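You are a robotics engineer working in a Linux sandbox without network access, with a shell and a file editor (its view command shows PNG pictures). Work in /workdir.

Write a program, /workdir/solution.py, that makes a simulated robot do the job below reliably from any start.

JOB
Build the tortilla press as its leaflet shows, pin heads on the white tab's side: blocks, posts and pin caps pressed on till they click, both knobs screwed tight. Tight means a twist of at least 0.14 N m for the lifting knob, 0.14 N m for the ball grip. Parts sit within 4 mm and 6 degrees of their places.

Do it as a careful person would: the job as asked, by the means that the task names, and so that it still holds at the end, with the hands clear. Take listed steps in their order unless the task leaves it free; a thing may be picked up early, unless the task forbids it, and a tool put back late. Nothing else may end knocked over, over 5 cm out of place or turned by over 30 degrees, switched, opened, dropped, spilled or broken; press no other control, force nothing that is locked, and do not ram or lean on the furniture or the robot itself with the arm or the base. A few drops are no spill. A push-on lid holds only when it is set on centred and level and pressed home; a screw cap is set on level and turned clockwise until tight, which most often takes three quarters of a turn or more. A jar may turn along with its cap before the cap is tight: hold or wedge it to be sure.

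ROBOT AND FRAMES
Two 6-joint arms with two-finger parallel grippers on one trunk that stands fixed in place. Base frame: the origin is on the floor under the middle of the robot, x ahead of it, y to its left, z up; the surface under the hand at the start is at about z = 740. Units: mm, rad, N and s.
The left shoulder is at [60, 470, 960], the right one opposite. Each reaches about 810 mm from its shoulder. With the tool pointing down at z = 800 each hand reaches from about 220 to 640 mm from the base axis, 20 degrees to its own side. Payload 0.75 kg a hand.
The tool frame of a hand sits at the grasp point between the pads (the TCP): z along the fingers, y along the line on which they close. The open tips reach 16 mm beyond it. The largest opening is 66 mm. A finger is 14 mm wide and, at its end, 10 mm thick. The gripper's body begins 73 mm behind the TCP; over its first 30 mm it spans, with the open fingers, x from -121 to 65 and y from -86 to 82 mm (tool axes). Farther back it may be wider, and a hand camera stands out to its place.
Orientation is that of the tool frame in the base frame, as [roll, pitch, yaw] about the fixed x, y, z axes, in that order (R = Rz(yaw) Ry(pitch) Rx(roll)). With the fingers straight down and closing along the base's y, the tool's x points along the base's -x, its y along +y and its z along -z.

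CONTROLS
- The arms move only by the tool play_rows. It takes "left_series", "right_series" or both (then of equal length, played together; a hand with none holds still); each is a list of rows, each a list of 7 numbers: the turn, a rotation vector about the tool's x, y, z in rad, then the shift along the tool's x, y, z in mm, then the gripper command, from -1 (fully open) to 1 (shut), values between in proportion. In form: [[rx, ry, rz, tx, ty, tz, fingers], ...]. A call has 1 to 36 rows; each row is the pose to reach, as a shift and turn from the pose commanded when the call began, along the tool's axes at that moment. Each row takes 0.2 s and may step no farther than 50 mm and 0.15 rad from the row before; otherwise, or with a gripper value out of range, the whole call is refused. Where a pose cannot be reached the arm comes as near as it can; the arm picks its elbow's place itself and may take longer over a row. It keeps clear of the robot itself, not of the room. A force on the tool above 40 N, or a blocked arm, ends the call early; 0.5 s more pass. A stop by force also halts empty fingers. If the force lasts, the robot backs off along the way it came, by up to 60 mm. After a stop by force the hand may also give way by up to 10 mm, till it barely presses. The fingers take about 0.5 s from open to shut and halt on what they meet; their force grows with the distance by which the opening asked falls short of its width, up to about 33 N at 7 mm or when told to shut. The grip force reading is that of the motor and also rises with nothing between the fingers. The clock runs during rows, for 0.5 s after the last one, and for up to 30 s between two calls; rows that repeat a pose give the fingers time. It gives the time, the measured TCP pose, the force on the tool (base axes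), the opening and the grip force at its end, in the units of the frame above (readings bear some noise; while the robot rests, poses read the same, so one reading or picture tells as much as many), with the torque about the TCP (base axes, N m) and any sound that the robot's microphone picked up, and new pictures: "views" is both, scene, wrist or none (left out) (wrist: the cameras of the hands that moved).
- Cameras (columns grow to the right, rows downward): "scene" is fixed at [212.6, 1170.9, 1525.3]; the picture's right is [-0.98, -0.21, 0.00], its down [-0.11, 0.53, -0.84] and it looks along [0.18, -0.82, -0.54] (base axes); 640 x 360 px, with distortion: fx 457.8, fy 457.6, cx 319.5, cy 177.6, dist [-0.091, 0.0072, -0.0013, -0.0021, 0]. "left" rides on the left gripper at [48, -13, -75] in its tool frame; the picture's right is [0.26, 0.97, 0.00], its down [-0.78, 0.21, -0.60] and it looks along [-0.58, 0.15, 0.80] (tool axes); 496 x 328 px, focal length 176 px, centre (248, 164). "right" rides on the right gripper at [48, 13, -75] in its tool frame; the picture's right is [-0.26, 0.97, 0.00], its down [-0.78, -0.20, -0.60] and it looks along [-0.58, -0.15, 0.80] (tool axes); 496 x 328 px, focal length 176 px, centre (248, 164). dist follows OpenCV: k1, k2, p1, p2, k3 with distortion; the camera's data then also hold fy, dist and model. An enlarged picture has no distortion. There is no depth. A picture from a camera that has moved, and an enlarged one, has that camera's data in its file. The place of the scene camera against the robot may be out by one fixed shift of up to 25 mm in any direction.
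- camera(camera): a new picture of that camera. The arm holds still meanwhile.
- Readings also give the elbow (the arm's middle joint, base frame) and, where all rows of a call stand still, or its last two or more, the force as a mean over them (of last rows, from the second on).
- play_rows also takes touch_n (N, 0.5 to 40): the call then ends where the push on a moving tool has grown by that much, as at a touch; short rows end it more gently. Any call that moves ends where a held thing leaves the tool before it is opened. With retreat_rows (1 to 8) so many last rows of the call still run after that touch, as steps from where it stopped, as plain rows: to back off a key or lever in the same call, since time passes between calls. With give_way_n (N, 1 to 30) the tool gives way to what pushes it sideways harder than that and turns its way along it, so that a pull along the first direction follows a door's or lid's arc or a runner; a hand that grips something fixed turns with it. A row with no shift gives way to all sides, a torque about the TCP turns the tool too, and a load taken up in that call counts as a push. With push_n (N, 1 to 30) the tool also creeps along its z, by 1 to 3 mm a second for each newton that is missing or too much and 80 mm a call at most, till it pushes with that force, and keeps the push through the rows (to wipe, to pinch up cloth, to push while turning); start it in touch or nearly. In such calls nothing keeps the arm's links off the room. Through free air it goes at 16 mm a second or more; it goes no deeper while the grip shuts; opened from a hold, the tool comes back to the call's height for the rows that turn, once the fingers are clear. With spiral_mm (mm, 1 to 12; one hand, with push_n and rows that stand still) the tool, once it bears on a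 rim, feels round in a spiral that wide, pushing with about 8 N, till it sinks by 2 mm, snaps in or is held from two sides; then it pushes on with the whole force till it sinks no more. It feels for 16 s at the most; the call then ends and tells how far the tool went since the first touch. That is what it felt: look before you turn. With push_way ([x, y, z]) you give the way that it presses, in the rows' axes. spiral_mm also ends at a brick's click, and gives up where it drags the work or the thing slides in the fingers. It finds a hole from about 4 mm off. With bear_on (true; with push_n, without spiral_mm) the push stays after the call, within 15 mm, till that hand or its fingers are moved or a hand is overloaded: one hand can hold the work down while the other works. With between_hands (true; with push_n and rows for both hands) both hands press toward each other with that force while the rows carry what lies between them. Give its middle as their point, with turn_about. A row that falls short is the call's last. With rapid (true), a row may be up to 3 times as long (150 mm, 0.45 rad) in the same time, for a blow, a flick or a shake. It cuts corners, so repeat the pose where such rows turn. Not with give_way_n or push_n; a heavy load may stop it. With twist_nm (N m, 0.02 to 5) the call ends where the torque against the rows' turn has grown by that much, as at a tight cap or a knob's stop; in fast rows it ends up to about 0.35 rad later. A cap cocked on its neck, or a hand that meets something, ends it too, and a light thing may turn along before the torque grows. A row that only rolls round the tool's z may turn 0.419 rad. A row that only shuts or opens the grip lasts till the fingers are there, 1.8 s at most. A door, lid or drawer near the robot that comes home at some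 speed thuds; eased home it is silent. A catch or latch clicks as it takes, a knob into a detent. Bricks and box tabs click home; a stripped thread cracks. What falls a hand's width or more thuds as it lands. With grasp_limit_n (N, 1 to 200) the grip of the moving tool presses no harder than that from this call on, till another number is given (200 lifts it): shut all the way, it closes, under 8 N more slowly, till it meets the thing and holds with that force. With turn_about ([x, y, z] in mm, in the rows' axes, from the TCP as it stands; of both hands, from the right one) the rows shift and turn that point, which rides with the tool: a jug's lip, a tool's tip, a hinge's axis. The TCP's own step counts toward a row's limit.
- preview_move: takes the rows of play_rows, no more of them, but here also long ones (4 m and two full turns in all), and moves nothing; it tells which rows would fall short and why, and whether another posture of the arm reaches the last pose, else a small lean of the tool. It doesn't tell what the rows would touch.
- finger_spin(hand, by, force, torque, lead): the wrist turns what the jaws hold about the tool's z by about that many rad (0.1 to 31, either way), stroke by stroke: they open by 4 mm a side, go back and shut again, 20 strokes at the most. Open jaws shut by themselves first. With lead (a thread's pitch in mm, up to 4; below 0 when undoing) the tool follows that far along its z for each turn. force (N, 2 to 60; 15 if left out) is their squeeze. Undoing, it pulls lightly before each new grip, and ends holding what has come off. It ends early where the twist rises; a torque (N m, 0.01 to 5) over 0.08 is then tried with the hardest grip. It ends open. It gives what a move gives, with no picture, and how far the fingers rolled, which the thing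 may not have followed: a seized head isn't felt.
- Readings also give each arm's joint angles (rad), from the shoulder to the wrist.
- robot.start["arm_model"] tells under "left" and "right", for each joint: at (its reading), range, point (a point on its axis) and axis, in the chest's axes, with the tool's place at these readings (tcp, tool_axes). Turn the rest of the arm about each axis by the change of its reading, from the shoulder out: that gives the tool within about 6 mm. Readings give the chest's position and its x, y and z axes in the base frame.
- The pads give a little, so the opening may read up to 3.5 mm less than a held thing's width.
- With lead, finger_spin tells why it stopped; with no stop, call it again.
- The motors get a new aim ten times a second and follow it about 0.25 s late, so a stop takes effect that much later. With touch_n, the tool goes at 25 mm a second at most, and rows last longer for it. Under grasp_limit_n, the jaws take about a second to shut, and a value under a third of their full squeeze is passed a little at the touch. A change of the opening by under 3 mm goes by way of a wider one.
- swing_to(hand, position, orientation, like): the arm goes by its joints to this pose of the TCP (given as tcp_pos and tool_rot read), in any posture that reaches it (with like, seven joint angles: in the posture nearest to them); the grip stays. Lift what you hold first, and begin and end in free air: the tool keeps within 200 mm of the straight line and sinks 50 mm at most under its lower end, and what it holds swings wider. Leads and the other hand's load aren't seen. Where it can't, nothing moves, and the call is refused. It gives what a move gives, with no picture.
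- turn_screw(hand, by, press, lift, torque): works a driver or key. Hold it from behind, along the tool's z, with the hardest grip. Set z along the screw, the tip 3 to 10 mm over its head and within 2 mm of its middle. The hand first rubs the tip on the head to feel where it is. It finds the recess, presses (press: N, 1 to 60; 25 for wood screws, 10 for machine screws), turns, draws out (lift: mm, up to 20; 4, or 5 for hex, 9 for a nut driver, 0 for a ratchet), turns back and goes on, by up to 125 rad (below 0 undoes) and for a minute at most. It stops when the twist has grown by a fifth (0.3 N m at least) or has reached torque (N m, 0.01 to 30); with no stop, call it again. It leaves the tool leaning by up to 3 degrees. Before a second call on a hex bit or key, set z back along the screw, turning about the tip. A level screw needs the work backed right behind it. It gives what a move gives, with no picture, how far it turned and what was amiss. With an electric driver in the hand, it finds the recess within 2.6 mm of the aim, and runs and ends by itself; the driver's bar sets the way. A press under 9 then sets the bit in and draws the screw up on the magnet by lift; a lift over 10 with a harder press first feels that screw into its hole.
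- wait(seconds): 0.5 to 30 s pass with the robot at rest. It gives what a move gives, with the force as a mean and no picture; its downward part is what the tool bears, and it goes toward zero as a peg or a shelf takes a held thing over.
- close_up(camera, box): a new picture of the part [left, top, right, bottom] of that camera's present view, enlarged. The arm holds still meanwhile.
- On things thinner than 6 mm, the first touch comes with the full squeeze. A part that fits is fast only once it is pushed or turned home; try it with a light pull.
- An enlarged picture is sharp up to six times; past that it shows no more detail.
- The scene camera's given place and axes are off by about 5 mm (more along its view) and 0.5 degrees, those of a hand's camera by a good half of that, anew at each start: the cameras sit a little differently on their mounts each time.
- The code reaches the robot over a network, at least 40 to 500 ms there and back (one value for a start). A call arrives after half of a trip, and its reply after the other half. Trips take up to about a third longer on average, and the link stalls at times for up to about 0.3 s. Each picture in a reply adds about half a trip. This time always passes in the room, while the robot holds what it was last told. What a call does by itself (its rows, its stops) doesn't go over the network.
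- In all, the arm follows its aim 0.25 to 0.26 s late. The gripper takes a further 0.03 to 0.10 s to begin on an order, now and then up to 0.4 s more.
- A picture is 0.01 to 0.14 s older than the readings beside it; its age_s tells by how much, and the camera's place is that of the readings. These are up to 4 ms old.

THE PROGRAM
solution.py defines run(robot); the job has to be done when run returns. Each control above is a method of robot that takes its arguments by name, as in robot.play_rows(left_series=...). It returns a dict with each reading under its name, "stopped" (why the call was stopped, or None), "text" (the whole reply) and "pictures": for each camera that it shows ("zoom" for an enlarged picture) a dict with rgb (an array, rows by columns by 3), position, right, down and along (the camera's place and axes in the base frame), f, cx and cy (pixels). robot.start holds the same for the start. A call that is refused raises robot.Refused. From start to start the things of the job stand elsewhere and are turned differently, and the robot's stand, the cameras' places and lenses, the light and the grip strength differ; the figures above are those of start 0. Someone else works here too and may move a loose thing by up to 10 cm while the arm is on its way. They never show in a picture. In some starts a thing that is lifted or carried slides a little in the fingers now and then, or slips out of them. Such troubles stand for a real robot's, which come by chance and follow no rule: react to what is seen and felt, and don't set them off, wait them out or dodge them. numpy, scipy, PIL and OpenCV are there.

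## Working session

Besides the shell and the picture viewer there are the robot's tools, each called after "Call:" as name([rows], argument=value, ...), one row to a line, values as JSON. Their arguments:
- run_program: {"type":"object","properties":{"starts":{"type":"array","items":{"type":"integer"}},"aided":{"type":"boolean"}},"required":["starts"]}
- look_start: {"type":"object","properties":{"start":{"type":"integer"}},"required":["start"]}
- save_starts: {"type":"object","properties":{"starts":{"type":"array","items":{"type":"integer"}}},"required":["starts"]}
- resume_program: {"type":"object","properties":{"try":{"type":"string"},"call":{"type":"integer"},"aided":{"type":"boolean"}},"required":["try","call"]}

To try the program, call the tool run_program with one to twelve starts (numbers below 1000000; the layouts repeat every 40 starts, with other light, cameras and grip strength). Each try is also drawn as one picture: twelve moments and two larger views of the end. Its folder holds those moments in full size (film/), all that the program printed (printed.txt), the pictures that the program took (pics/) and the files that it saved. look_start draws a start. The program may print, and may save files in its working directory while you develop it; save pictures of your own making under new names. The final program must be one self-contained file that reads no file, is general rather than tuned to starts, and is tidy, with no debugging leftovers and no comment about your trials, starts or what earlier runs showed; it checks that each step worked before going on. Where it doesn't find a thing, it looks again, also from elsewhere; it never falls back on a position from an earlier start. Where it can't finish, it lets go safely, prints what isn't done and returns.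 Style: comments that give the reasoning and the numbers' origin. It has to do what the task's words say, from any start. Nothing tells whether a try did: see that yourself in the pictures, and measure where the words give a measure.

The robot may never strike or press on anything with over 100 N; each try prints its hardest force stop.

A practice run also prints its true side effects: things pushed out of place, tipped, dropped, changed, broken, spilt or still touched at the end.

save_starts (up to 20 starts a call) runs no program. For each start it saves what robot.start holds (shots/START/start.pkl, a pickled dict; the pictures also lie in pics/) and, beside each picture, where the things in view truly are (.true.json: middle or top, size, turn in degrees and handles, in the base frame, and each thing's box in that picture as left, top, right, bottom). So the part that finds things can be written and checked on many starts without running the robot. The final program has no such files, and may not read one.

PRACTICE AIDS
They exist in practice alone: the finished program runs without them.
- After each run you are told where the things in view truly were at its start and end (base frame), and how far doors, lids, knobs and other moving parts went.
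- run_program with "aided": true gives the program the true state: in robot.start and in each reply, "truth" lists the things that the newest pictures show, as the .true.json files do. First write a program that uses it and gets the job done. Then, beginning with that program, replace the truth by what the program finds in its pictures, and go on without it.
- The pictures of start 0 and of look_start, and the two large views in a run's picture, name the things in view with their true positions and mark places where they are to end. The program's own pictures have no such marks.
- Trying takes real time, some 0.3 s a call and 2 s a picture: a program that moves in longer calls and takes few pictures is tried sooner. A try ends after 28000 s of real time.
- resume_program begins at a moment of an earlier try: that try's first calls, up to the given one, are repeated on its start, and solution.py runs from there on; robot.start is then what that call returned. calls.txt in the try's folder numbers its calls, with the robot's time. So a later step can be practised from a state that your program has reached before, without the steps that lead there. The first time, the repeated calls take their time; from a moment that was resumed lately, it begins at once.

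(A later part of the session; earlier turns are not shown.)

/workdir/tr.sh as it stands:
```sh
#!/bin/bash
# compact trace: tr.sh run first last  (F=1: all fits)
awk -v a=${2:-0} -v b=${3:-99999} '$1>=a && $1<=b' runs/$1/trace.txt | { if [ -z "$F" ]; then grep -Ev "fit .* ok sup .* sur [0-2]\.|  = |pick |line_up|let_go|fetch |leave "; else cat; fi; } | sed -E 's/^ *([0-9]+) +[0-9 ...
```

```bash
cd /workdir && sed -n 255,285p src/g_plan.py && cat dev/exp.py && grep -n "roll_up" -B12 -A12 src/k_job.py
```

```text
            hold.cost += ((12 - room) / 4) ** 2 if room > 5 else np.inf
        return hold

    def aside(self, arm, shun):
        """A place for a load, held as it is now; near the hand, but not near some points. If it has
        slid up between the fingers, it is let go up to 10 mm above the table."""
        part, obstacles = arm.load, self.world.obstacles(skip=[arm.load])
        pose, opening = likenesses(part.kind, part.pose)[0], round(min(arm.gap + 12, OPEN))
        tool, lays = inv(pose) @ arm.pose, []
        for lay in LAYS[part.kind]:
            lowest = max(apply(alike @ tool, hand(opening).corners)[:, 2].min() for alike in turned_on(part.kind, lay))
            lays.append(moved(lay, np.clip(TABLE + 2 - lowest, 0, 10) * Z))
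        for margin in (20, 8):
            spots, (costs,) = self.spots(part, lays, [(arm, tool, opening)], margin)
            places, tipped = np.array([poses[0, :3, 3] for poses in spots]), [not lies_well(part.kind, poses[0]) for poses in spots]
            costs += np.linalg.norm(places - part.middle, axis=1) / 250 + 2 * np.array(tipped)
            costs += sum(3 * (np.linalg.norm(places - point, axis=1) < reach + part.shape.reach) for point, reach in shun)
            for k in np.argsort(costs)[:min(300, np.isfinite(costs).sum())]:
                spot = spots[k][np.argmin(awkward(arm, spots[k] @ tool))]
                if gap_between(hand(opening), spot @ tool, obstacles, margin / 2) >= margin / 2:
                    return spot @ inv(pose) @ part.pose
        raise Trouble(f"there is no room to put the {part.kind} down")

    def roll(self, lever, side, poses):
        """The hold on the stud of a lever that lies on its side, for rolling it through some poses."""
        grips = [Grip(LEVER_STUD + (0, side, 2.5), closing, Z, lean, 6, 16) for closing in (X, -X) for lean in (50, 60, 70, -50, -60, -70)]
        return cheapest(Hold(sum(self.hold(arm, lever, grip, pose[None], grip.opening).cost for pose in poses), arm, grip, poses[0])
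                        for arm in self.world.arms for grip in grips)

    def stroke(self, part):
        """The hold for screwing a knob, and how far the wrist can roll to either side from it. The
"""aided experiments, chosen by the start's number"""
from harness import *
import harness
def tip_lever(J,side):
    H,W,pl=J.hands,J.world,J.planner; lever=J.loose('lever')[0]; X,Y,Z=P.X,P.Y,P.Z
    for _ in range(3):
        way=[lever.pose@P.shift(y=-10*side)@P.turn(side*d*P.DEG*X)@P.shift(y=10*side) for d in range(0,91,5)]
        grips=[P.Grip(P.LEVER_STUD+(0,side,2.5),c,Z,l,6,16) for c in (X,-X) for l in (20,30,40,-20,-30,-40)]
        take=P.cheapest(P.Hold(sum(pl.hold(a,lever,g,p[None],g.opening).cost for p in way[:13:12]),a,g,way[0]) for a in W.arms for g in grips)
        if np.isfinite(take.cost): break
        H.move_aside(lever,lever,[],[(lever.middle,0)])
    H.grasp(lever,take); arm,hold,start=take.arm,P.inv(lever.place.value),lever.pose
    arm.follow([arm.solve(P.moved(start@P.inv(way[0])@p,2*Z)@hold) for p in way[1:13]+way[12:13]])
    H.let_go(arm,room=16); H.rise(arm,60)
    lever.place.reset(way[0],0*np.eye(6)); J.finder.lose(lever); J.finder.search(fallen=True)
    log('TIPPED found',lever.pose[:3,:3].round(2)[2],lever.middle.round(1),'meant',way[-1][2,:3].round(2),P.apply(way[-1],lever.shape.middle).round(1))
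def run(robot):
    trace_all(); trace(P.Hands,'roll_up'); n=start_no()
    if n//40 in (5,6):
        J=P.Job(Proxy(robot)); J.survey()
        for side in (1,-1):
            try:
                tip_lever(J,side); lever=J.loose('lever')[0]
                for _ in range(4):
                    if P.lies_well('lever',lever.pose): break
                    try: J.hands.roll_up(lever)
                    except P.Trouble as t:
                        log('#### TROUBLE',t); J.lost+=[t.lost]*(t.lost is not None); 
                        for arm in J.world.arms: J.hands.withdraw(arm)
                        if J.lost: J.finder.lose(J.lost.pop()); J.finder.search(fallen=True)
                log('ROLLED',lever.pose[2,:3].round(2),truth('lever'))
            except P.Trouble as t: log('#### TROUBLE',t)
        J.stand_clear(); return
    if n//40==7:
        st=P.Job.straighten; done=[]
        def straighten(self,kind,across,along=np.inf):
            if kind=='lever' and np.isfinite(along) and not done:
                done.append(1); part=self.fitted(kind); want=3.5 if n%2 else -3.5
                for _ in range(3):
                    self.review(); off=self.offset(kind,P.HINGED[kind].hole)[0]
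                    if 2.8<off*np.sign(want)<4.5: break
                    self.hands.centre(part,P.cheapest(self.planner.takes(part)),want-off)
                log('MISPLACED',self.offset(kind,P.HINGED[kind].hole)); part.place.value=P.HINGED[kind].seat.copy(); return
            st(self,kind,across,along)
        P.Job.straighten=straighten
    P.run(Proxy(robot))
254-        arm, seat = self.bring("plate", base, PLATE_SEAT)
255-        # The plate's back edge is only 4 mm from the blocks, so it comes down farther from them.
256-        fitting = Fitting(arm, base, seat, 24, HINGED["plate"].hole)
257-        fitting.aside = np.array([-14.0, 0])
258-        hands.line_up(fitting, 45)
259-        fitting.aside = np.array([-1.5, 0])
260-        hands.enter(fitting, 8, (3, 1.5), sway=2.5)
261-        hands.lay_down(fitting)
262-
263-    def lever(self):
264-        hands, base = self.hands, self.base
265-        if not lies_well("lever", self.loose("lever")[0].pose):
266:            hands.roll_up(self.loose("lever")[0])
267-        self.straighten("plate", 2.5)
268-        arm, seat = self.bring("lever", base, LEVER_SEAT)
269-        fitting = Fitting(arm, base, seat, 25, HINGED["lever"].hole)
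270-        hands.line_up(fitting)
271-        hands.enter(fitting, 10, (3, 1))
272-        hands.lay_down(fitting)
273-
274-    def straighten(self, kind, across, along=np.inf):
275-        """Brings the tail of the plate or the lever within so many mm of its place across the press,
276-        and its hole along the press. Fingers that are far from the hole set it straightest."""
277-        part, (_, hole, tail, _) = self.fitted(kind), HINGED[kind]
278-        for _ in range(4):
```

```bash
cd /workdir && grep -n 'TROUBLE\|heard: pop\|, pop\|SLIDE\|####' runs/040_start289/trace.txt; cat runs/040_start289/printed.txt | head -40
```

```text
1:   0    0.0 #### step survey
78:  63   39.0 #### step upright 0
107:  86   73.1 #### step upright 1
135: 108  105.4 #### step upright 2
157: 125  134.1 #### TROUBLE Trouble("something is in the hand's way") close_in:265 < line_up:265 < upright:218
181: 137  156.7 #### step upright 2
209: 160  186.2 #### step upright 3
240: 183  219.0 #### step disc
270: 208  257.1 #### step plate
306: 243  305.0 #### step pin plate
422: 319  405.3 #### step knob knob plate
612: 457  649.4 #### step lever
642: 480  676.7 #### TROUBLE Trouble('the lever has slid in the fingers') check_load:150 < enter:303 < lever:271
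670: 494  700.8 #### step lever
681: 497  706.2 #### TROUBLE Trouble('the lever is not where it was') spot:67 < come_down:81 < straddle:93 < grasp:98 < pick:113 < fetch:167 < bring:207 < lever:268
722: 524  740.0 #### step lever
780: 566  799.5 #### step pin lever
883: 635  894.7    > play_rows {} heard: pop
887: 636  894.7 #### TROUBLE Trouble('the short pin has popped a block or post loose on its way in') thread:336 < pin:300
1071: 737 1019.1 #### step pin lever
1193: 813 1105.5 #### step cap
1340: 813 1105.5  SLIDE to [406.9 139. ] -28.9 via [416.9 129. ] [('left', array([-127.,  -58.,   22.]), array([ 0.,  0., -1.]), np.float64(0.0)), ('right', array([125., -63.,  23.]), array([ 0.  ,  0.47, -0.88]), np.float64(0.3))]
1456: 842 1180.2 #### step pin lever
1491: 860 1198.9 #### step cap
1568: 913 1290.4 #### step cap
1625: 947 1356.8 #### TROUBLE Trouble("something is in the hand's way") close_in:265 < line_up:265 < cap:480
1657: 961 1370.7 #### step cap
1684: 975 1391.6 #### TROUBLE Trouble("something is in the hand's way") close_in:265 < line_up:265 < cap:480
1714: 989 1405.2 #### step cap
1772:1022 1456.0 #### step knob ball lever
1874:1089 1565.3    > play_rows {'grasp_limit_n': 8.0} heard: pop
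2114:1232 1790.1 #### step finish
press post 1 on: something is in the hand's way
lay the lever between the posts: the lever has slid in the fingers
lay the lever between the posts: the lever is not where it was
push the short pin in: the short pin has popped a block or post loose on its way in
press cap 2 on: something is in the hand's way
press cap 2 on: something is in the hand's way
The tortilla press is built.
calls 1257 clock 1816.7 real 1519 cpu 153
```

```bash
cd /workdir && cat src/e_arm.py
```

```text
# ----------------------------------------------------------------------------------------------
# The arms
# ----------------------------------------------------------------------------------------------
# Lengths from the robot's arm model: shoulder to elbow, elbow to wrist, wrist to TCP.
UPPER_ARM, FOREARM, WRIST = np.array([59.55, 0.0, 300.0]), 300.0, 199.8
JOINTS = [0, 1, 3, 4, 5, 6]          # the readings' third angle is always 0
# Measured in free motion: how far each joint gives way (rad for each N m).
GIVE = np.array([14, 8, 7, 17, 17, 65]) / 1000
OPEN, EMPTY = 66.0, 2.5              # the thinnest thing to hold, a pin's shank, reads 4.5 mm or more
# The robot's own stand reaches this far ahead and this high (probed with preview_move, plus 12 mm).
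STAND = (180.0, 858.0)
HAND_CORNERS = np.vstack([piece.corners for piece in HAND_BODY])


class Trouble(Exception):
    """A step didn't work out; it may be tried again. lost is a thing that has to be looked for."""

    def __init__(self, what, lost=None):
        super().__init__(what)
        self.lost = lost


def about_y(angle):
    c, s = np.cos(angle), np.sin(angle)
    return np.array([[c, 0, s], [0, 1, 0], [-s, 0, c]])


def about_z(angle):
    c, s = np.cos(angle), np.sin(angle)
    return np.array([[c, -s, 0], [s, c, 0], [0, 0, 1]])


class Posture:
    def __init__(self, arm, q):
        waist = about_z(-arm.sign * q[0])
        self.upper = waist @ about_y(q[1])
        self.fore = waist @ about_y(q[1] + q[2])
        rolled = self.fore @ about_z(-arm.sign * q[3])
        R = rolled @ about_y(q[4]) @ about_z(-arm.sign * q[5])
        self.elbow = arm.shoulder + self.upper @ UPPER_ARM
        self.wrist = self.elbow + FOREARM * self.fore[:, 2]
        self.tool = frame(R, self.wrist + WRIST * R[:, 2])
        self.axes = np.array([-arm.sign * Z, waist[:, 1], waist[:, 1], -arm.sign * self.fore[:, 2],
                              rolled[:, 1], -arm.sign * R[:, 2]])
        self.pivots = np.array([arm.shoulder] * 2 + [self.elbow] + [self.wrist] * 3)

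    def rates(self, point):
        """The shift of a point on the hand, and the hand's turn, for a turn of each joint."""
        return np.vstack([np.cross(self.axes, point - self.pivots).T, self.axes.T])

    def torques(self, point, force, torque=(0, 0, 0)):
        return self.rates(point).T @ np.r_[np.asarray(force) / 1000, torque]

    def sag(self):
        """How far each command must lie from its joint to bear the arm's weight (fitted to the
        readings in many postures)."""
        links = np.array([self.upper[:, 2], self.fore[:, 2], self.tool[:3, 2]])
        weights = [[0, 0, 0], [15.5, 12, 3.8], [0, 9.5, 2.4], [0, 0, 7], [0, 0, 6], [0, 0, 0]]
        return np.sum(self.axes @ np.cross(links, Z).T * weights, 1) / 1000

    def friction(self):
        """How far each joint trails its command as it moves; the shoulder does so more under load."""
        return np.array([3, 7.7 + 340 * abs(self.sag()[1]), 7.5, 3, 3.5, 3]) / 1000


class Arm:
    """Joint angles here are always those that the motors read; poses are the true ones, as far
    as the pictures have told the difference."""

    def __init__(self, link, belief, corner, side, start):
        self.link, self.corner, self.side, self.sign = link, corner, side, 1 if side == "left" else -1
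        self.shoulder = np.round(start["chest position"]) + (60, 470 * self.sign, 0)
        self.q, self.opening = None, OPEN
        # The part in the fingers, the same if the arm bears it, how it was taken, what it rode on
        # before, and the seat that it is bound for.
        self.held = self.load = self.hold = self.taken_from = self.fitting = None
        self.zero = Offset(belief, np.zeros(6), np.diag(np.array([1, 1, 1, 2.5, 2.5, 2.5]) * DEG) ** 2)
        self.flex = Offset(belief, [0, -0.42, -0.44, 0, 0, 0], np.diag([0, 0.25, 0.27, 0.6, 0.5, 0]) ** 2)
        self.drift = Offset(belief, np.zeros(6), spread_of(0.8, 0.25))
        self.read(start)
        self.lens = Picture(start["pictures"][side])
        self.tint = np.zeros(2)
        self.read_mount = inv(Posture(self, self.q).tool) @ self.lens.read
        self.mount = Offset(belief, self.read_mount, spread_of(2.5, 0.3))
        self.command, self.ways, self.trims = self.felt_command, np.ones(6, int), np.zeros((2, 6))
        self.rests, self.setbacks = 1, []

    # Where the arm is
    def angles(self, tool):
        """The joint angles that give a pose (or each of an array of them), with the elbow up and the
        wrist bent down. Out of reach, the elbow's angle says so by being straight."""
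        x, y, z = np.moveaxis(tool[..., :3, 3] - WRIST * tool[..., :3, 2] - self.shoulder, -1, 0)
        upper, out = np.linalg.norm(UPPER_ARM), np.hypot(x, y)
        bend = np.arccos(np.clip((out ** 2 + z ** 2 - upper ** 2 - FOREARM ** 2) / (2 * upper * FOREARM), -1, 1))
        lean = np.arctan2(out, z) - np.arctan2(FOREARM * np.sin(bend), upper + FOREARM * np.cos(bend))
        crank, heading = np.arctan2(UPPER_ARM[0], UPPER_ARM[2]), np.arctan2(y, x)
        c, s, cos, sin = np.cos(heading), np.sin(heading), np.cos(lean + bend), np.sin(lean + bend)
        fore = np.stack([c * cos, s * cos, -sin, -s, c, 0 * c, c * sin, s * sin, cos], -1)
        R = fore.reshape(x.shape + (3, 3)) @ tool[..., :3, :3]
        return np.stack([-self.sign * heading, lean - crank, bend + crank,
                         -self.sign * np.arctan2(R[..., 1, 2], R[..., 0, 2]), np.arccos(np.clip(R[..., 2, 2], -1, 1)),
                         -self.sign * np.arctan2(R[..., 2, 1], -R[..., 2, 0])], -1)

    def sag(self, q, force=(0, 0, 0)):
        """As Posture.sag, with the load's weight and a force that the TCP exerts."""
        posture, weight = Posture(self, q), WEIGHTS.get(self.load.kind, 0) if self.load else 0
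        return posture.sag() + GIVE * posture.torques(posture.tool[:3, 3], force + weight * Z)

    def true_posture(self, q):
        return Posture(self, q + self.zero.value + self.flex.value * self.sag(q))

    def pose_at(self, q):
        return nudged(self.true_posture(q).tool, self.drift.value)

    def solve(self, tool):
        q = self.angles(tool @ inv(nudged(np.eye(4), self.drift.value))) - self.zero.value
        return q - self.flex.value * self.sag(q)

    def effort(self, tool):
        """How awkward a pose is: 0 is easy, infinite is out of reach. Near a straight elbow or wrist
        the joints must go far for a small step of the hand, and friction spoils the aim. The other
        limits lie just inside the joints' ranges. Where things went wrong more than once, it counts too."""
        _, lean, elbow, twist, bend, roll = np.moveaxis(self.angles(tool) - self.zero.value, -1, 0)
        room = np.stack([1.19 - lean, elbow - 0.42, 1.9 - abs(twist), bend - 0.2, 2.1 - bend, 2.95 - abs(roll)], -1)
        cost = np.clip(1 - room / [0.08, 0.55, 1.0, 0.4, 0.2, 0.3], 0, 1) ** 2 @ [1, 3, 1, 1, 1, 1]
        alike = sum(np.exp(-(((tool - pose)[..., :3, :] / (0.4, 0.4, 0.4, 70)) ** 2).sum((-1, -2))) for pose in self.setbacks)
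        cost += 2.5 * np.maximum(alike - 1, 0)
        x, z = (tool[..., k, :3] @ HAND_CORNERS.T + tool[..., k, 3:] for k in (0, 2))
        free = (tool[..., 0, 3] > 205) & ((x > STAND[0]) | (z > STAND[1])).all(-1)
        return np.where(free & self.has_room(tool) & (room.min(-1) > 0), cost, np.inf)[()]

    def has_room(self, tool, slack=0.0):
        """Whether the hand's body keeps clear of the leaflet and of the next kit on the table. The
        leaflet stands behind all parts, over 400 mm from the table's edge, and leans back by 27
        degrees. The next kit begins 780 mm from the table's end and is up to 80 mm high."""
        x, y, z = (tool[..., k, :3] @ HAND_CORNERS.T + tool[..., k, 3:] for k in range(3))
        leaflet = np.maximum(tool[..., 0, 3:], self.corner[0] + 375) + 30 + 0.45 * (z - TABLE)
        return ((x < leaflet + slack) & ((y < self.corner[1] + 790) | (z > TABLE + 88 - slack))).all(-1)

    def raised(self, pose, height):
        """A pose lifted to a height, and drawn in if that is out of reach."""
        if height > pose[2, 3]:
            pose = moved(pose, (height - pose[2, 3]) * Z)
            for _ in range(12):
                if self.angles(pose)[2] < 0.45:
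                    pose = moved(pose, 8 * unit((self.shoulder - pose[:3, 3]) * [1, 1, 0]))
        return pose

    @property
    def pose(self):
        return self.pose_at(self.q)

    @property
    def eye(self):
        return self.pose @ self.mount.value

    def known(self):
        posture = self.true_posture(self.q)
        rates = np.kron(np.eye(2), posture.tool[:3, :3].T) @ posture.rates(posture.tool[:3, 3])
        return self.pose, rates @ self.zero.rates + rates * self.sag(self.q) @ self.flex.rates + self.drift.rates

    def known_eye(self):
        return self.mount.upon(*self.known())

    def read(self, reply):
        def value(name):
            return reply[f"{self.side}_{name}"]

        roll, pitch, yaw = value("tool_rot")
        tool = frame(rot(yaw * Z) @ rot(pitch * Y) @ rot(roll * X), value("tcp_pos"))
        self.arrive(self.angles(tool))
        self.gap = value("finger_gap")
        self.force = np.array(reply.get(f"{self.side}_mean force", value("wrist_force")), float)
        self.twist = -float(np.dot(value("torque"), tool[:3, 2]))
        # The forces are reckoned from the motors, so they tell how far off the command lies.
        posture = Posture(self, self.q)
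        self.strain = GIVE * posture.torques(posture.wrist, self.force, value("torque"))
        self.felt_command = Posture(self, self.q + posture.sag() - self.strain).tool

    def arrive(self, q):
        """The error that the joints' zeros and flex don't explain changes over about 150 mm."""
        if self.q is not None:
            way = difference(Posture(self, self.q).tool, Posture(self, q).tool)
            keep = np.exp(-(np.linalg.norm(way[:3]) + 150 * np.linalg.norm(way[3:])) / 150)
            self.drift.value *= keep
            self.drift.loosen((1 - keep ** 2) * spread_of(0.8, 0.25), keep)
        self.q = q

    # Moving
    def lead(self, q, force=(0, 0, 0)):
        """The joints' commands that bring them to these angles, with a force at the TCP. Each is
        led by its friction in the way that it is going, and by what has been learnt about that way."""
        return q + self.sag(q, force) + (2 * self.ways - 1) * Posture(self, q).friction() + self.trims[self.ways, range(6)]

    def commands(self, path, forces=itertools.repeat((0, 0, 0))):
        poses, before = [], self.q
        for q, force in zip(path, forces):
            self.ways, before = np.where(np.abs(q - before) > 0.0004, q > before, self.ways), q
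            poses.append(Posture(self, self.lead(q, force)).tool)
        return poses

    def rows(self, poses):
        """The poses, with more put in wherever a step is longer than a row may be."""
        steps, before = [], self.command
        for pose in poses:
            way = own_difference(before, pose)
            limit = 0.41 if np.abs(way[:5]).max() < 1e-6 else 0.145
            count = int(max(np.linalg.norm(way[:3]) / 48, np.linalg.norm(way[3:]) / limit)) + 1
            steps += [between(before, pose, (k + 1) / count) for k in range(count)]
            before = pose
        return steps

    def series(self, poses):
        ways = [own_difference(self.command, pose) for pose in poses]
        return [[*map(float, way[3:]), *map(float, way[:3]), float(1 - 2 * self.opening / OPEN)] for way in ways]

    def play(self, poses, **options):
        """Goes through commanded poses."""
        while poses:
            poses = self.rows(poses)
            now, poses = poses[:36], poses[36:]
            self.link.play({self: now}, **options)

    def follow(self, path):
        self.play(self.commands(path))

    def take_stock(self):
        """Rows count from the pose last commanded, which the robot doesn't tell. The forces show it
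        within 2 mm at each rest, so it is the mean of those, begun anew after a stop."""
        self.rests += 1
        self.command = between(self.command, self.felt_command, max(1 / self.rests, 0.15))

    def line(self, goal, speed=150.0, ease=True, start=None):
        """Joint angles for a straight way to a pose, slow at its end; speed in mm a second."""
        start = self.pose if start is None else start
        way = difference(start, goal)
        length = max(np.linalg.norm(way[:3]), 200 * np.linalg.norm(way[3:]), 1e-6)
        left, step = [0.0], 1.5 if ease else speed / 5
        while left[-1] + step < length:
            left.append(left[-1] + step)
            step = min(2 * step, speed / 5)
        return [self.solve(between(goal, start, rest / length)) for rest in left[::-1]]

    def miss(self, goal, point):
        """How far a point of the hand (in its own axes) is from where the goal has it, and the turn."""
        return difference(self.pose @ shift(*point), goal @ shift(*point))

    def close_in(self, goal, way, within, point=(0, 0, 0), tries=8):
        """Brings a point of the hand within so many mm of a goal, from which it will go on along a way.
        The joints stick and slip by 2 to 4 mrad, so small corrections fail. But a slow run-up
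        from the same side ends in much the same place each time, and that can be trimmed."""
        q = self.solve(goal)
        back = self.solve(moved(goal, -3 * way)) - q
        self.ways = np.where(np.abs(back) > 0.0005, back < 0, self.ways)
        back -= (2 * self.ways - 1) * (2 * Posture(self, q).friction() + 0.009)
        trims, before = self.trims.copy(), np.inf
        for count in range(tries):
            aim = self.lead(q)
            self.play([Posture(self, aim + share * back).tool for share in (0.6, 1, 0.7, 0.4, 0.2, 0.1, 0, 0)])
            miss = self.miss(goal, point)
            along, far = miss[:3] @ way, np.linalg.norm(miss[:3])
            # Friction alone shows as up to 20 N, and a miss that is its doing shrinks when it is trimmed.
            if np.linalg.norm(self.force) > 27 or count > 1 and far > max(5, 0.8 * before):
                self.trims = trims
                raise Trouble("something is in the hand's way")
            self.learn(q, 0.35 if count else 0.7)
            before = far
            if max(np.linalg.norm(miss[:3] - along * way), abs(along) / 2.5, 40 * np.linalg.norm(miss[3:])) < within:
                return

    def learn(self, q, share):
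        """The joints should have come to these angles. Most of the miss holds for either way."""
        step = share * np.clip(q - self.q, -0.02, 0.02)
        self.trims += 0.75 * step
        self.trims[self.ways, range(6)] += 0.25 * step

    def glide(self, goal, speed=60.0):
        """Straight on to a pose. Joints that have hardly any way to go are left as they stick."""
        path = self.line(goal, speed)
        way = path[-1] - self.solve(frame(goal[:3, :3], self.pose[:3, 3]))
        way = np.where(np.abs(path[-1] - self.q) > 0.02, path[-1] - self.q, way)
        self.ways = np.where(np.abs(way) > 0.008, way > 0, self.ways)
        self.play([Posture(self, self.lead(q)).tool for q in path + path[-1:]])

    def creep(self, goal, way, point=(0, 0, 0)):
        """Inches along a way to a goal that is a few mm off. The aim begins short of it, and moves on
        till the readings show that a point of the hand is there."""
        step = self.solve(moved(goal, 3 * way)) - self.q
        self.ways = np.where(np.abs(step) > 0.002, step > 0, self.ways)
        for ahead in np.arange(-1.2, 3, 0.8):
            if self.miss(goal, point)[:3] @ way < 0.6:
                return
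            path = self.line(moved(goal, ahead * way), 15)
            self.play([Posture(self, self.lead(q)).tool for q in path + path[-1:]])

    def leaning(self, goal, force, yielding=False):
        """Commands that lean on what holds the hand at a goal. They are worked out joint by joint,
        so that the force has no part that would shove the work sideways. A yielding hand only
        stands against the force: it is not helped over its own friction, and goes by the force read."""
        q, now = self.solve(goal), self.angles(self.command)
        aim = q + self.sag(q, force) + now - self.angles(self.felt_command) if yielding else self.lead(q, force)
        return [Posture(self, q).tool for q in np.linspace(now, aim, 6)[[1, 2, 3, 4, 5, 5, 5]]]

    def set_fingers(self, opening, rows=2, **options):
        self.opening = float(np.clip(opening, 0, OPEN))
        self.play([self.command] * rows, **options)

    # Looking
    def shoot(self, points=None, margin=0.0, finest=0.2):
        """A picture of these points of the room with a margin round them, or of the whole view.
        It is not enlarged beyond finest mm to a pixel."""
        size = np.array([self.lens.width, self.lens.height], float)
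        middle, share = size / 2, 1.0
        if points is not None:
            seen = apply(inv(self.eye), points)
            pixels, depth = self.lens.project(seen), np.maximum(seen[:, 2:], 30)
            room = 1.2 * margin * self.lens.f / depth
            low, high = np.clip((pixels - room).min(0), 0, size), np.clip((pixels + room).max(0), 0, size)
            share = np.clip(max(*(high - low) / size, finest * self.lens.f / np.median(depth)), 1 / 6, 1)
            middle = np.clip((low + high) / 2, share * size / 2, size - share * size / 2)
        return self.enlarge(middle - share * size / 2, share)

    def enlarge(self, corner, share):
        size = np.array([self.lens.width, self.lens.height], float)
        corners = np.r_[corner, corner + share * size].clip(0, np.r_[size, size])
        reply = self.link.call("close_up", camera=self.side, box=[float(v) for v in corners])
        picture = Picture(reply["pictures"]["zoom"], self.tint)
        self.arrive(self.angles(picture.read @ inv(self.read_mount)))
        return picture


class Link:
    """Calls the robot and hands the readings to both arms. It also keeps count of the sounds:
    a part snaps as it clicks home, and pops if it comes loose again."""

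    def __init__(self, robot):
        self.robot, self.arms, self.reply = robot, [], robot.start
        # All snaps; snaps less pops, and the most that this has come to; whether a thread has cracked.
        self.snaps, self.clicks, self.most, self.cracked = 0, 0, 0, False

    def call(self, control, **arguments):
        try:
            self.reply = getattr(self.robot, control)(**arguments)
        except self.robot.Refused as refusal:
            raise Trouble(f"the robot refused: {refusal}") from None
        sounds = " ".join(line for line in self.reply["text"].splitlines() if line.startswith("heard"))
        for sound in re.findall("snap|pop", sounds):
            self.snaps += sound == "snap"
            self.clicks += 1 if sound == "snap" else -1
            self.most = max(self.most, self.clicks)
        self.cracked |= "crack" in sounds
        if "clock" in self.reply:
            for arm in self.arms:
                arm.read(self.reply)
        return self.reply

    def play(self, moves, **options):
        """One call of rows, for one arm or both."""
        series = {f"{arm.side}_series": arm.series(poses) for arm, poses in moves.items()}
        reply = self.call("play_rows", **series, **options)
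        stopped, fell_short = reply["stopped"], "hand out of reach" in reply["text"]
        for arm, poses in moves.items():
            # After a stop the robot holds the arm where it is, so the command lies above it by the sag.
            # After a row that fell short, only the forces tell how far the command has got.
            held = Posture(arm, arm.q + Posture(arm, arm.q).sag()).tool
            arm.command = held if stopped else arm.felt_command if fell_short else poses[-1]
            arm.rests *= not (stopped or fell_short)
        for arm in self.arms:
            if arm.held and arm.gap < EMPTY:
                part = arm.held
                part.ride_on(None if arm.load else arm.taken_from)
                arm.held = arm.load = None
                raise Trouble(f"the {part.kind} slipped out of the fingers", lost=part)
        if stopped:
            raise Trouble(f"the arm was stopped: {stopped}")
        if fell_short:
            raise Trouble("a hand can't get to where it was sent")
```

```bash
cd /workdir && W=220 ./tr.sh 040_start289 113 130; echo ......; W=220 ./tr.sh 040_start289 935 992
```

```text
114 close_in right [601.3 -51 828.2] None 0.5/1.5/0.2 [0.5 0.3 -1.5] F [2 0.8 3.3]
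115 glide right [601.3 -51 789.2] left [4 0.1 5.2] F [-10.1 -6.3 3.8] 
116 truth post [603,-43,773] -132.0 1 [740,806]
116 fingers right 0 gap 15.8
117 truth cap [499,-117,757] 81.0 89 [749,765]
117 truth cap [494,-150,757] 81.0 89 [749,765]
117 glide right [598.6 -50.8 814] left [0.4 -0.7 1] F [9.1 7.8 -5.2] 
118 fit post FAIL sup 0.48 sur 2.3 det 0.00 n 135 d [-3.7 -0.3 -0.7] [-0.8 4.8 0.2]
119 fit post ok sup 0.63 sur 3.9 det 0.00 n 105 d [-9.5 0.4 -9.9] [-0.8 4.7 -1.3]
119 travel right [449.3 23.2 860.2]
125 !! Trouble("something is in the hand's way") 
125 recover 
125 withdraw left
125 withdraw right
126 glide right [453.4 23.4 865.6] left [-0.4 -1.7 -1] F [2.3 2.5 -6.2] 
127 set_down right [411 -41 740]
127 travel right [409.6 -41 818.7]
130 close_in right [409.4 -40.9 801.7] None 2.8/7.5/0.9 [-1.4 -2.3 -7.5] F [-2.6 -6.5 8.5]
......
935 close_in left [378.4 -16.4 780.7] None 1.1/-0.3/0.2 [0.5 -0.9 0.3] F [0.5 -0.7 3.5]
937 close_in left [378.5 -16.4 780.6] None 0.9/0.8/0.3 [0.4 0.8 -0.8] F [0.4 -1 3.1]
938 glide left [378.5 -16.4 761.6] left [1.2 -0.2 0.5] F [-0.3 1.5 3.5] 
939 truth cap [383,-16,748] -91.0 90 [738,758]
939 fingers left 0 gap 14.4
940 glide left [376.9 -15.9 790.3] left [1.1 -2.8 4] F [3.2 -4.9 -5.1] 
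941 travel left [364.1 240.5 812.1]
946 truth disc [399,121,771] -33.0 1 [759,783]
946 truth plate [394,143,786] -32.0 3 [761,810]
946 truth lever [400,143,825] -34.0 4 [803,848]
946 truth long pin [328,181,772] 148.0 90 [762,783]
946 truth short pin [483,84,813] 147.0 90 [803,823]
946 truth knob [414,70,799] -21.0 3 [788,810]
947 truth lever [399,143,825] -34.0 4 [803,847]
947 !! Trouble("something is in the hand's way") 
947 recover 
947 withdraw left
948 truth disc [399,121,770] -33.0 0 [759,781]
948 truth plate [394,142,783] -32.0 0 [764,802]
948 truth short pin [484,84,811] 148.0 90 [801,822]
948 glide left [374.3 242.9 820.3] left [1.9 0.7 1.2] F [-1.4 0.2 -6.5] 
948 withdraw right
949 set_down left [406.6 252.9 748]
949 travel left [415.2 264.7 786]
952 close_in left [415.2 264.8 769] None 0.4/-2.2/0.4 [-0.4 -0.1 2.2] F [2.6 -0.6 2.7]
953 glide left [415.2 264.8 760] left [-0.6 0.3 -0.7] F [2.1 0.6 8.9] 
954 truth cap [411,258,748] 144.0 90 [738,758]
954 fingers left 27.0 gap 27.1
955 glide left [415.5 264.9 814] left [-0.4 -0.4 1.1] F [-0.3 -0.1 -5.1] 
956 search fallen=True
956 review 
956 overlook [406.27 134.34 815.07] 240 (left right)
956 travel left [399.6 147.7 971.2]
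960 gap_at_head left long pin19
961 reviewed plate hole [2 -0.5] tail [2 0.1] TRUE hole [1.8 -0.4] tail [1.8 -0.4] lever hole [0.9 -0] tail [0.9 0.7] TRUE hole [1 -1.8] tail [1 1.7] base [406.5 134.3] -32.1
961 #### step cap
961 straighten plate 3.50 inf
961 straighten lever 4.50 inf
961 slide_press (Capping Placing)
961 slide base8 (Capping Placing)
961 plan cap22 0.4 left width 16 0.1/11 > 0.2/12 [349.3 216.2 774.7] cpu 0.2
961 plan cap22 0.4 left width 16 0.1/11 > 0.2/12 [349.3 216.2 774.7] cpu 0.2
961 grasp cap22 Hold
961 travel left [414.6 262.1 816.7]
964 close_in left [414.7 262.2 780.5] None 0.9/0.9/0.2 [-0.1 0.9 -0.9] F [2.1 -1.6 3.2]
966 close_in left [414.7 262.2 780.5] None 0.6/-0.4/0.2 [-0.1 0.6 0.4] F [0.9 -1.1 3.3]
967 glide left [414.7 262.2 761.5] left [0.3 0.3 -0.3] F [2.4 -1.7 3.1] 
968 fingers left 0 gap 14.5
969 glide left [414.3 261.9 791.6] left [2.1 -2 2.1] F [3.6 -1.7 -4.9] 
970 travel left [363.6 238.7 813]
974 truth plate [394,143,785] -32.0 3 [761,810]
974 truth lever [399,143,825] -34.0 3 [803,846]
974 truth knob [414,70,798] -21.0 3 [787,809]
975 truth long pin [327,181,772] 148.0 90 [762,783]
975 !! Trouble("something is in the hand's way") 
975 recover 
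975 withdraw left
976 truth lever [399,141,818] -33.0 0 [802,834]
976 truth knob [414,68,792] -21.0 0 [782,802]
976 glide left [373 240.1 821.2] left [0.4 0.6 0.4] F [-0.1 0.8 -6] 
976 withdraw right
977 set_down left [406.6 252.9 748]
977 travel left [413.7 262.9 786.8]
980 close_in left [413.7 262.9 769.9] None 0.7/-0.1/0.2 [-0.3 0.6 0.1] F [-0.7 -0.1 2.3]
981 glide left [413.7 262.9 760.9] left [1.3 -0.8 -0.3] F [-1.1 0.1 7.4] 
982 fingers left 26.5 gap 26.6
983 glide left [413 263.6 815.2] left [-0.7 -0.8 1.3] F [-0.8 -0.3 -5.8] 
984 search fallen=True
984 review 
984 overlook [406.42 134.26 815.11] 240 (left right)
984 travel left [399.7 147.7 971.3]
988 gap_at_head left long pin19
989 reviewed plate hole [2.2 -0.5] tail [2.2 0.3] TRUE hole [1.8 -0.4] tail [1.8 -0.4] lever hole [1.5 -0.7] tail [1.5 3.5] TRUE hole [1.3 -0.4] tail [1.3 3.1] base [406.4 134.6] -32.0
989 #### step cap
989 straighten plate 3.50 inf
989 straighten lever 4.50 inf
989 slide_press (Capping Placing)
989 slide base8 (Capping Placing)
989 plan cap22 0.8 left width 16 0.2/24 > 0.3/24 [349.1 216.4 774.7] cpu 0.2
989 plan cap22 0.8 left width 16 0.2/24 > 0.3/24 [349.1 216.4 774.7] cpu 0.2
989 grasp cap22 Hold
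989 travel left [414.4 265.3 817.3]
992 close_in left [414.4 265.2 781.3] None 1.0/0.3/0.3 [1 0 -0.3] F [-0.1 -0.1 2.9]
```

```bash
cd /workdir && ls runs/040_start289/ov | awk -F_ '$1>=940 && $1<=1010' | tr '\n' ' '; grep -n "^ *94[0-8] \|^ *97[0-6] " runs/040_start289/trace.txt | cut -c1-260; W=220 ./tr.sh 040_start289 992 1012
```

```text
0941_cap.jpg 0944_base.jpg 0945_cap.jpg 0949_cap.jpg 0951_cap.jpg 0956_cap.jpg 0958_base.jpg 0959_plate.jpg 0960_lever.jpg 0961_longpin.jpg 0963_cap.jpg 0965_cap.jpg 0970_cap.jpg 0972_base.jpg 0973_cap.jpg 0977_cap.jpg 0979_cap.jpg 0984_cap.jpg 0986_base.jpg 0987_plate.jpg 0988_lever.jpg 0989_longpin.jpg 0991_cap.jpg 0993_cap.jpg 0999_cap.jpg 1001_base.jpg 1002_cap.jpg 1004_base.jpg 1005_cap.jpg 1007_base.jpg 1009_base.jpg 1611: 940 1342.4 glide left [376.9 -15.9 790.3]z[ 0.21  0.   -0.98] left [ 1.1 -2.8  4. ] F [ 3.2 -4.9 -5.1] 
1612: 941 1342.4 fit cap ok sup 0.93 sur 1.9 det 0.00 n 41 d [-0.3  1.4  1.2] [3.7 0.1 0.1] sd [0.23 0.8  0.19] [1.3 1.  1.2]
1613: 941 1342.4 line_up  Fitting
1614: 941 1342.4  travel  left [364.1 240.5 812.1]z[-0.14 -0.22 -0.97]
1615: 944 1352.1  fit base ok sup 0.84 sur 1.6 det 0.80 n 159 d [0.8 0.2 1.1] [-0.3 -0.1  0.2] sd [0.14 0.15 0.63] [0.2 0.2 0.1]
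1616: 945 1352.1  fit cap ok sup 0.88 sur 0.9 det 0.00 n 39 d [-0.1  0.4  0.2] [1.8 0.1 0. ] sd [0.23 0.82 0.19] [1.3 1.  1.2]
1617: 946 1354.6     truth disc [399.0, 121.0, 771.0] -33.0 1 [759.0, 783.0]
1618: 946 1354.6     truth plate [394.0, 143.0, 786.0] -32.0 3 [761.0, 810.0]
1619: 946 1354.6     truth lever [400.0, 143.0, 825.0] -34.0 4 [803.0, 848.0]
1620: 946 1354.6     truth long pin [328.0, 181.0, 772.0] 148.0 90 [762.0, 783.0]
1621: 946 1354.6     truth short pin [483.0, 84.0, 813.0] 147.0 90 [803.0, 823.0]
1622: 946 1354.6     truth knob [414.0, 70.0, 799.0] -21.0 3 [788.0, 810.0]
1623: 947 1356.8     truth lever [399.0, 143.0, 825.0] -34.0 4 [803.0, 847.0]
1624: 947 1356.8  !! Trouble("something is in the hand's way") 
1625: 947 1356.8 #### TROUBLE Trouble("something is in the hand's way") close_in:265 < line_up:265 < cap:480
1626: 947 1356.8 recover 
1627: 947 1356.8  withdraw  left
1628: 948 1358.5      truth disc [399.0, 121.0, 770.0] -33.0 0 [759.0, 781.0]
1629: 948 1358.5      truth plate [394.0, 142.0, 783.0] -32.0 0 [764.0, 802.0]
1630: 948 1358.5      truth short pin [484.0, 84.0, 811.0] 148.0 90 [801.0, 822.0]
1631: 948 1358.5   glide left [374.3 242.9 820.3]z[-0.12 -0.26 -0.96] left [1.9 0.7 1.2] F [-1.4  0.2 -6.5] 
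1632: 948 1358.5  withdraw  right
1674: 970 1384.5 fit cap ok sup 0.79 sur 0.8 det 0.87 n 99 d [-0.2 -0.4  0.1] [-1.3 -0.1  0.1] sd [0.24 0.72 0.17] [0.8 0.9 1.2]
1675: 970 1384.5 line_up  Fitting
1676: 970 1384.5  travel  left [363.6 238.7 813. ]z[-0.1  -0.16 -0.98]
1677: 972 1386.8  fit base ok sup 0.93 sur 0.8 det 0.91 n 191 d [0.  0.  0.5] [ 0.  -0.2  0.1] sd [0.16 0.26 0.57] [0.2 0.2 0.1]
1678: 973 1386.8  fit cap ok sup 0.81 sur 0.3 det 0.84 n 100 d [-0.1 -0.1 -0. ] [-0.1 -0.   0. ] sd [0.2  0.67 0.17] [0.8 0.8 1.2]
1679: 974 1389.4     truth plate [394.0, 143.0, 785.0] -32.0 3 [761.0, 810.0]
1680: 974 1389.4     truth lever [399.0, 143.0, 825.0] -34.0 3 [803.0, 846.0]
1681: 974 1389.4     truth knob [414.0, 70.0, 798.0] -21.0 3 [787.0, 809.0]
1682: 975 1391.6     truth long pin [327.0, 181.0, 772.0] 148.0 90 [762.0, 783.0]
1683: 975 1391.6  !! Trouble("something is in the hand's way") 
1684: 975 1391.6 #### TROUBLE Trouble("something is in the hand's way") close_in:265 < line_up:265 < cap:480
1685: 975 1391.6 recover 
1686: 975 1391.6  withdraw  left
1687: 976 1393.4      truth lever [399.0, 141.0, 818.0] -33.0 0 [802.0, 834.0]
1688: 976 1393.4      truth knob [414.0, 68.0, 792.0] -21.0 0 [782.0, 802.0]
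1689: 976 1393.4   glide left [373.  240.1 821.2]z[-0.07 -0.17 -0.98] left [0.4 0.6 0.4] F [-0.1  0.8 -6. ] 
1690: 976 1393.4  withdraw  right
992 close_in left [414.4 265.2 781.3] None 1.0/0.3/0.3 [1 0 -0.3] F [-0.1 -0.1 2.9]
995 close_in left [414.5 265.2 781.3] None 1.3/0.3/0.2 0.9/0.2/0.2 [0.2 -0.9 -0.2] F [1.7 -0.3 3.1]
996 glide left [414.5 265.2 762.3] left [1.2 -1.8 0.8] F [-0.5 0.4 3.8] 
997 truth cap [407,260,748] 145.0 91 [739,757]
997 fingers left 0 gap 15.0
998 glide left [412.7 266.7 790.6] left [1.6 -1.1 1.7] F [6 -1.3 -5.7] 
999 travel left [365.5 242.8 810.9]
1003 close_in left [365.7 242.9 785.9] None 0.8/0.4/0.7 [0.1 -0.5 0.7] F [7.4 -2.3 -4.2]
1005 reach Hold base8 [0 1 0] alone=False
1005 travel right [289.8 117 817]
1008 close_in right [290 117 787.1] None 1.0/0.5/0.1 [0.6 0.2 -0.9] F [-5.8 -11.6 2]
1010 close_in right [290.5 117.9 787.1] None 1.0/-0.8/0.4 [-0.3 -0.8 -0.9] F [-4.9 -11.2 1.8]
1011 glide right [295 125.1 787.1] left [-0.3 0.9 0.3] F [-6.1 -11.6 1.8] 
1011 enter Fitting 5 (1.60 1.60)
1012 close_in left [363.2 238.8 786] None 0.2/-0.4/0.5 [0.3 0.3 -0.1] F [7.2 -3.4 -3.9]
```

```bash
cd /workdir && python3 mont.py v/a.png 2 1.4 runs/040_start289/ov/0944_base.jpg runs/040_start289/ov/0972_base.jpg runs/040_start289/ov/1001_base.jpg runs/040_start289/ov/1004_base.jpg; cat src/b_parts.py
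```

```text
# ----------------------------------------------------------------------------------------------
# The kit. Sizes are measured from close pictures of the parts. All parts that stand have their
# origin in the middle of their foot; on the press, x runs from the hinge to the posts and the
# white tab lies towards -y. Pins and caps have z along the way in which the pins go in.
# ----------------------------------------------------------------------------------------------
TABLE = 740.0
ACROSS = turn(-np.pi / 2 * X)        # lays z along +y
HALF_TURN = turn(np.pi * Z)
DOWN = np.diag([-1.0, 1.0, -1.0])    # a tool that points down and closes along y
FEET = 2.0                           # the base's board stands this far above the table
DECK = 20.0                          # the base's top
DOWEL, STUD = 10.5, 11.5             # how far dowels and studs stand out
AXLE_X = 92.0                        # both pins lie this far from the middle
HINGE_ROW, POST_ROW = 30.0, 19.0     # the dowel rows' distances from the middle line
HINGE_HOLE, POST_HOLE = 12.0, 50.0   # the holes' heights in block and post
HEAD = 12.0                          # a pin head's length
PIN_LENGTH = {"long pin": 86.0, "short pin": 64.0}
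PLATE_STUD, LEVER_STUD = np.array([40.0, -51.9, 18.0]), np.array([-97.3, 0.0, 20.0])
STUDS = {"knob": PLATE_STUD, "ball": LEVER_STUD}
THREADS = {"knob": 6, "ball": 4}     # each slips onto its stud till it is so many turns from home
PITCH = 1.0
LEVER_HOLE = 102.5
BALL = 24.5                          # the height of the ball's middle above the foot of its neck
# Where the parts belong on the base. A cap sits 1 mm from the block or post.
UPRIGHT_SEATS = [(kind, shift(end * AXLE_X, side * row, DECK))
                 for kind, end, row in (("block", -1, HINGE_ROW), ("post", 1, POST_ROW)) for side in (1, -1)]
DISC_SEAT, PLATE_SEAT, LEVER_SEAT = shift(z=17), shift(z=22), shift(AXLE_X - LEVER_HOLE, 0, 60)
# Plate and lever: their seat, their hole, their tail (which swings farthest), and their pin.
Hinged = collections.namedtuple("Hinged", "seat hole tail pin")
HINGED = {"plate": Hinged(PLATE_SEAT, -AXLE_X * X, 60 * X, "long pin"),
          "lever": Hinged(LEVER_SEAT, LEVER_HOLE * X, -100 * X, "short pin")}
PIN_SEATS = {"long pin": shift(-AXLE_X, -HINGE_ROW - 8, DECK + HINGE_HOLE) @ ACROSS,
             "short pin": shift(AXLE_X, -POST_ROW - 8, DECK + POST_HOLE) @ ACROSS}
CAP_SEATS = {kind: PIN_SEATS[kind] @ shift(z=length - 9) for kind, length in PIN_LENGTH.items()}


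def swung(kind, degrees):
    """A swing of the plate or the lever round its hole. The pins' play allows about 3 degrees."""
    return shift(*HINGED[kind].hole) @ turn(degrees * DEG * Z) @ shift(*-HINGED[kind].hole)


def cross_hole(x, z, half_width, radius=4.85):
    return [(apply(shift(x, side * half_width, z) @ ACROSS, ring(radius, 16)), side * Y) for side in (1, -1)]


def slab(outline, half_width, radius, colour):
    """An outline of (x, z) pairs, drawn out along y."""
    return Piece([(x, side * (half_width - radius), z) for x, z in outline for side in (1, -1)], radius, colour)


def arc(x, z, radius, first, last):
    return [(x + a, z + b) for a, b, _ in ring(radius, 8, first * DEG, last * DEG)]


def stud(foot):
    return lathe([(3, -1), (3, STUD)], shift(*foot), "steel", 12, creases=False)


def base_shape():
    dowels = [lathe([(3, -1), (3, 8.4), (1.8, DOWEL)], shift(end * AXLE_X + along, side * row, DECK), "dowel", 12,
                    creases=False)
              for end, row in ((-1, HINGE_ROW), (1, POST_ROW)) for side in (1, -1) for along in (12, -12)]
    return Shape([box((-115, 115), (-75, 75), (0, DECK), 1, "dark")] + dowels)


def upright_shape(height, hole):
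    dowel_holes = [(ring(4, 16) + along * X, -Z) for along in (12, -12)]
    return Shape([box((-20, 20), (-8, 8), (0, height), 1.2, "oak")], cross_hole(0, hole, 8) + dowel_holes)


def disc_shape():
    return Shape([lathe([(64, 0), (64, 4)], colour="white", sides=48), box((-11, 11), (-95, -62), (0, 3.6), 0, "white"),
                  box((-11, 11), (-96.5, -81.3), (0, 22), 1.5, "white")])


def plate_shape():
    tongue = slab(arc(-AXLE_X, 10, 8.2, 90, 270) + [(-67, 1.8), (-67, 18.2)], 21, 0, "dark")
    return Shape([box((-68.8, 68.8), (-70, 70), (0, 17.8), 2.2, "dark"), box((-39.6, 39.6), (-14.85, 14.85), (17, 37.6), 0.8, "oak"),
                  tongue, stud(PLATE_STUD)], cross_hole(-AXLE_X, 10, 21))


def lever_shape():
    bar = slab(arc(LEVER_HOLE, 10, 9.9, -90, 90) + [(-112.2, 0.1), (-112.2, 19.9)], 9.9, 0, "oak")
    return Shape([bar, stud(LEVER_STUD)], cross_hole(LEVER_HOLE, 10, 10))


def pin_shape(length):
    """Bright steel mirrors what is round it, so it has no colour to go by."""
    return Shape([lathe([(8, -HEAD), (8.5, 0.5 - HEAD), (8.5, -0.5), (8, 0)], creases=False),
                  lathe([(4, -1), (4, length - 2), (2.7, length)], sides=16, creases=False)],
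                 [(ring(8.2, 24) - HEAD * Z, -Z), (ring(8.2, 24), Z)])


def cap_shape():
    return Shape([lathe([(7, 0), (8, 1), (8, 14), (7, 15)], colour="red")],
                 [(ring(4.6, 16), -Z), (ring(7, 24), -Z), (ring(7, 24) + 15 * Z, Z)])


def knob_shape():
    return Shape([lathe([(12.35, 0), (12.35, 18.7), (11.15, 20)], colour="black")], [(ring(11.2, 24) + 20 * Z, Z)])


def ball_shape():
    ball = [(15 * np.sin(a), BALL - 15 * np.cos(a)) for a in np.linspace(0.4, np.pi - 0.01, 12)]
    return Shape([lathe(ball, colour="green", creases=False), lathe([(9, 0), (9, 14)], colour="green")])


def rest_shape():
    bars = [box((-68, 0), (y - 3.75, y + 3.75), (5, 17), 0.5, "wood") for y in (-25.8, 12.3)]
    return Shape([box((-68, 68), (-55, 55), (0, 6), 1, "wood"), box((2, 68), (-7.5, 8), (5, 12.5), 0.5, "wood")] + bars)


def finger_pieces(gap):
    """The fingers' outline, fitted to pictures from the hands' own cameras. Each row is a cross
    section: z, x from and to, inner and outer face beyond the opening."""
    blade = [(16, -2, 8, 0, 2), (-20, -14.7, 15, 3.5, 19), (-60, -29, 23, 7.5, 38)]
    root = [(-22, -15, 17, 5, 18), (-50, -30, 30, 9, 32), (-73, -32, 32, 9, 45)]
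    return [Piece([(x, side * (gap / 2 + y), z) for z, *spans in sections for x in spans[:2] for y in spans[2:]],
                  colour="black", creases=False) for sections in (blade, root) for side in (1, -1)]


@functools.lru_cache(None)
def fingers(gap):
    return Shape(finger_pieces(gap), margin=0.8, true_from=-8)


# Behind the fingers: the rail, the hand's camera, the box on the hand's back, and the wrist.
HAND_BODY = [box((-35, 35), (-86, 86), (-108, -73)), box((35, 68), (-28, 28), (-105, -68)),
             box((-121, -35), (-26, 26), (-152, -92)), box((-38, 38), (-38, 38), (-235, -108))]


@functools.lru_cache(None)
def hand(gap):
    pads = [box((-7, 7), sorted([side * gap / 2, side * (gap / 2 + 10)]), (-8, 16)) for side in (1, -1)]
    return Shape(finger_pieces(gap) + pads + HAND_BODY, margin=3)


@functools.lru_cache(None)
def palm(gap):
    """All but the fingertips, with the space between the fingers: what stands there gets caught."""
    web = [(x, side * (gap / 2 + y), z) for z, half, y in ((-26, 17, 22), (-73, 32, 45))
           for x in (half, -half) for side in (1, -1)]
    return Shape([Piece(web)] + HAND_BODY)


SHAPES = {"base": base_shape(), "block": upright_shape(26, HINGE_HOLE), "post": upright_shape(65, POST_HOLE),
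          "disc": disc_shape(), "plate": plate_shape(), "lever": lever_shape(), "cap": cap_shape(),
          "knob": knob_shape(), "ball": ball_shape(), "rest": rest_shape(),
          **{kind: pin_shape(length) for kind, length in PIN_LENGTH.items()}}
# In N, from the parts' sizes; the soft arm sinks by 2.5 mm for each.
WEIGHTS = {"plate": 3.0, "disc": 0.6, "lever": 0.6, "long pin": 0.5, "short pin": 0.4, "post": 0.3}
ROUND, UPRIGHTS = ("knob", "ball", "cap", *PIN_LENGTH), ("block", "post")


def lays_of(kind):
    """The ways in which a part can lie on the table, with its middle over the origin. The first is
    the usual one. A pin rests on its head and its tip, a fallen ball on its neck's rim."""
    tips = {"block": [0 * X, 90 * X, 90 * Y, 180 * X], "post": [0 * X, 90 * X, 90 * Y, 180 * X],
            "knob": [0 * X, 90 * X, 180 * X], "ball": [0 * X, 75.5 * X], "cap": [-90 * X, 0 * X, 180 * X],
            "long pin": [-93 * X], "short pin": [-94 * X], "lever": [0 * X, 90 * X, -90 * X]}.get(kind, [0 * X])
    shape, lays = SHAPES[kind], []
    for R in map(rot, np.array(tips) * DEG):
        lowest = min((piece.corners @ R[2]).min() - piece.radius for piece in shape.pieces)
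        lays.append(frame(R, (*-(R @ shape.middle)[:2], TABLE + FEET * (kind == "base") - lowest)))
    return lays


LAYS = {kind: lays_of(kind) for kind in SHAPES}


def likenesses(kind, pose):
    """The poses in which a part looks the same. A round one that lies has the first with its x level."""
    if kind in ROUND and abs(pose[2, 2]) < 0.9:
        pose = pose @ turn(np.arctan2(pose[2, 0], -pose[2, 1]) * Z)
    count = 24 if kind in ROUND else 2 if kind in UPRIGHTS else 1
    return pose @ np.array([turn(2 * np.pi * k / count * Z) for k in range(count)])
```

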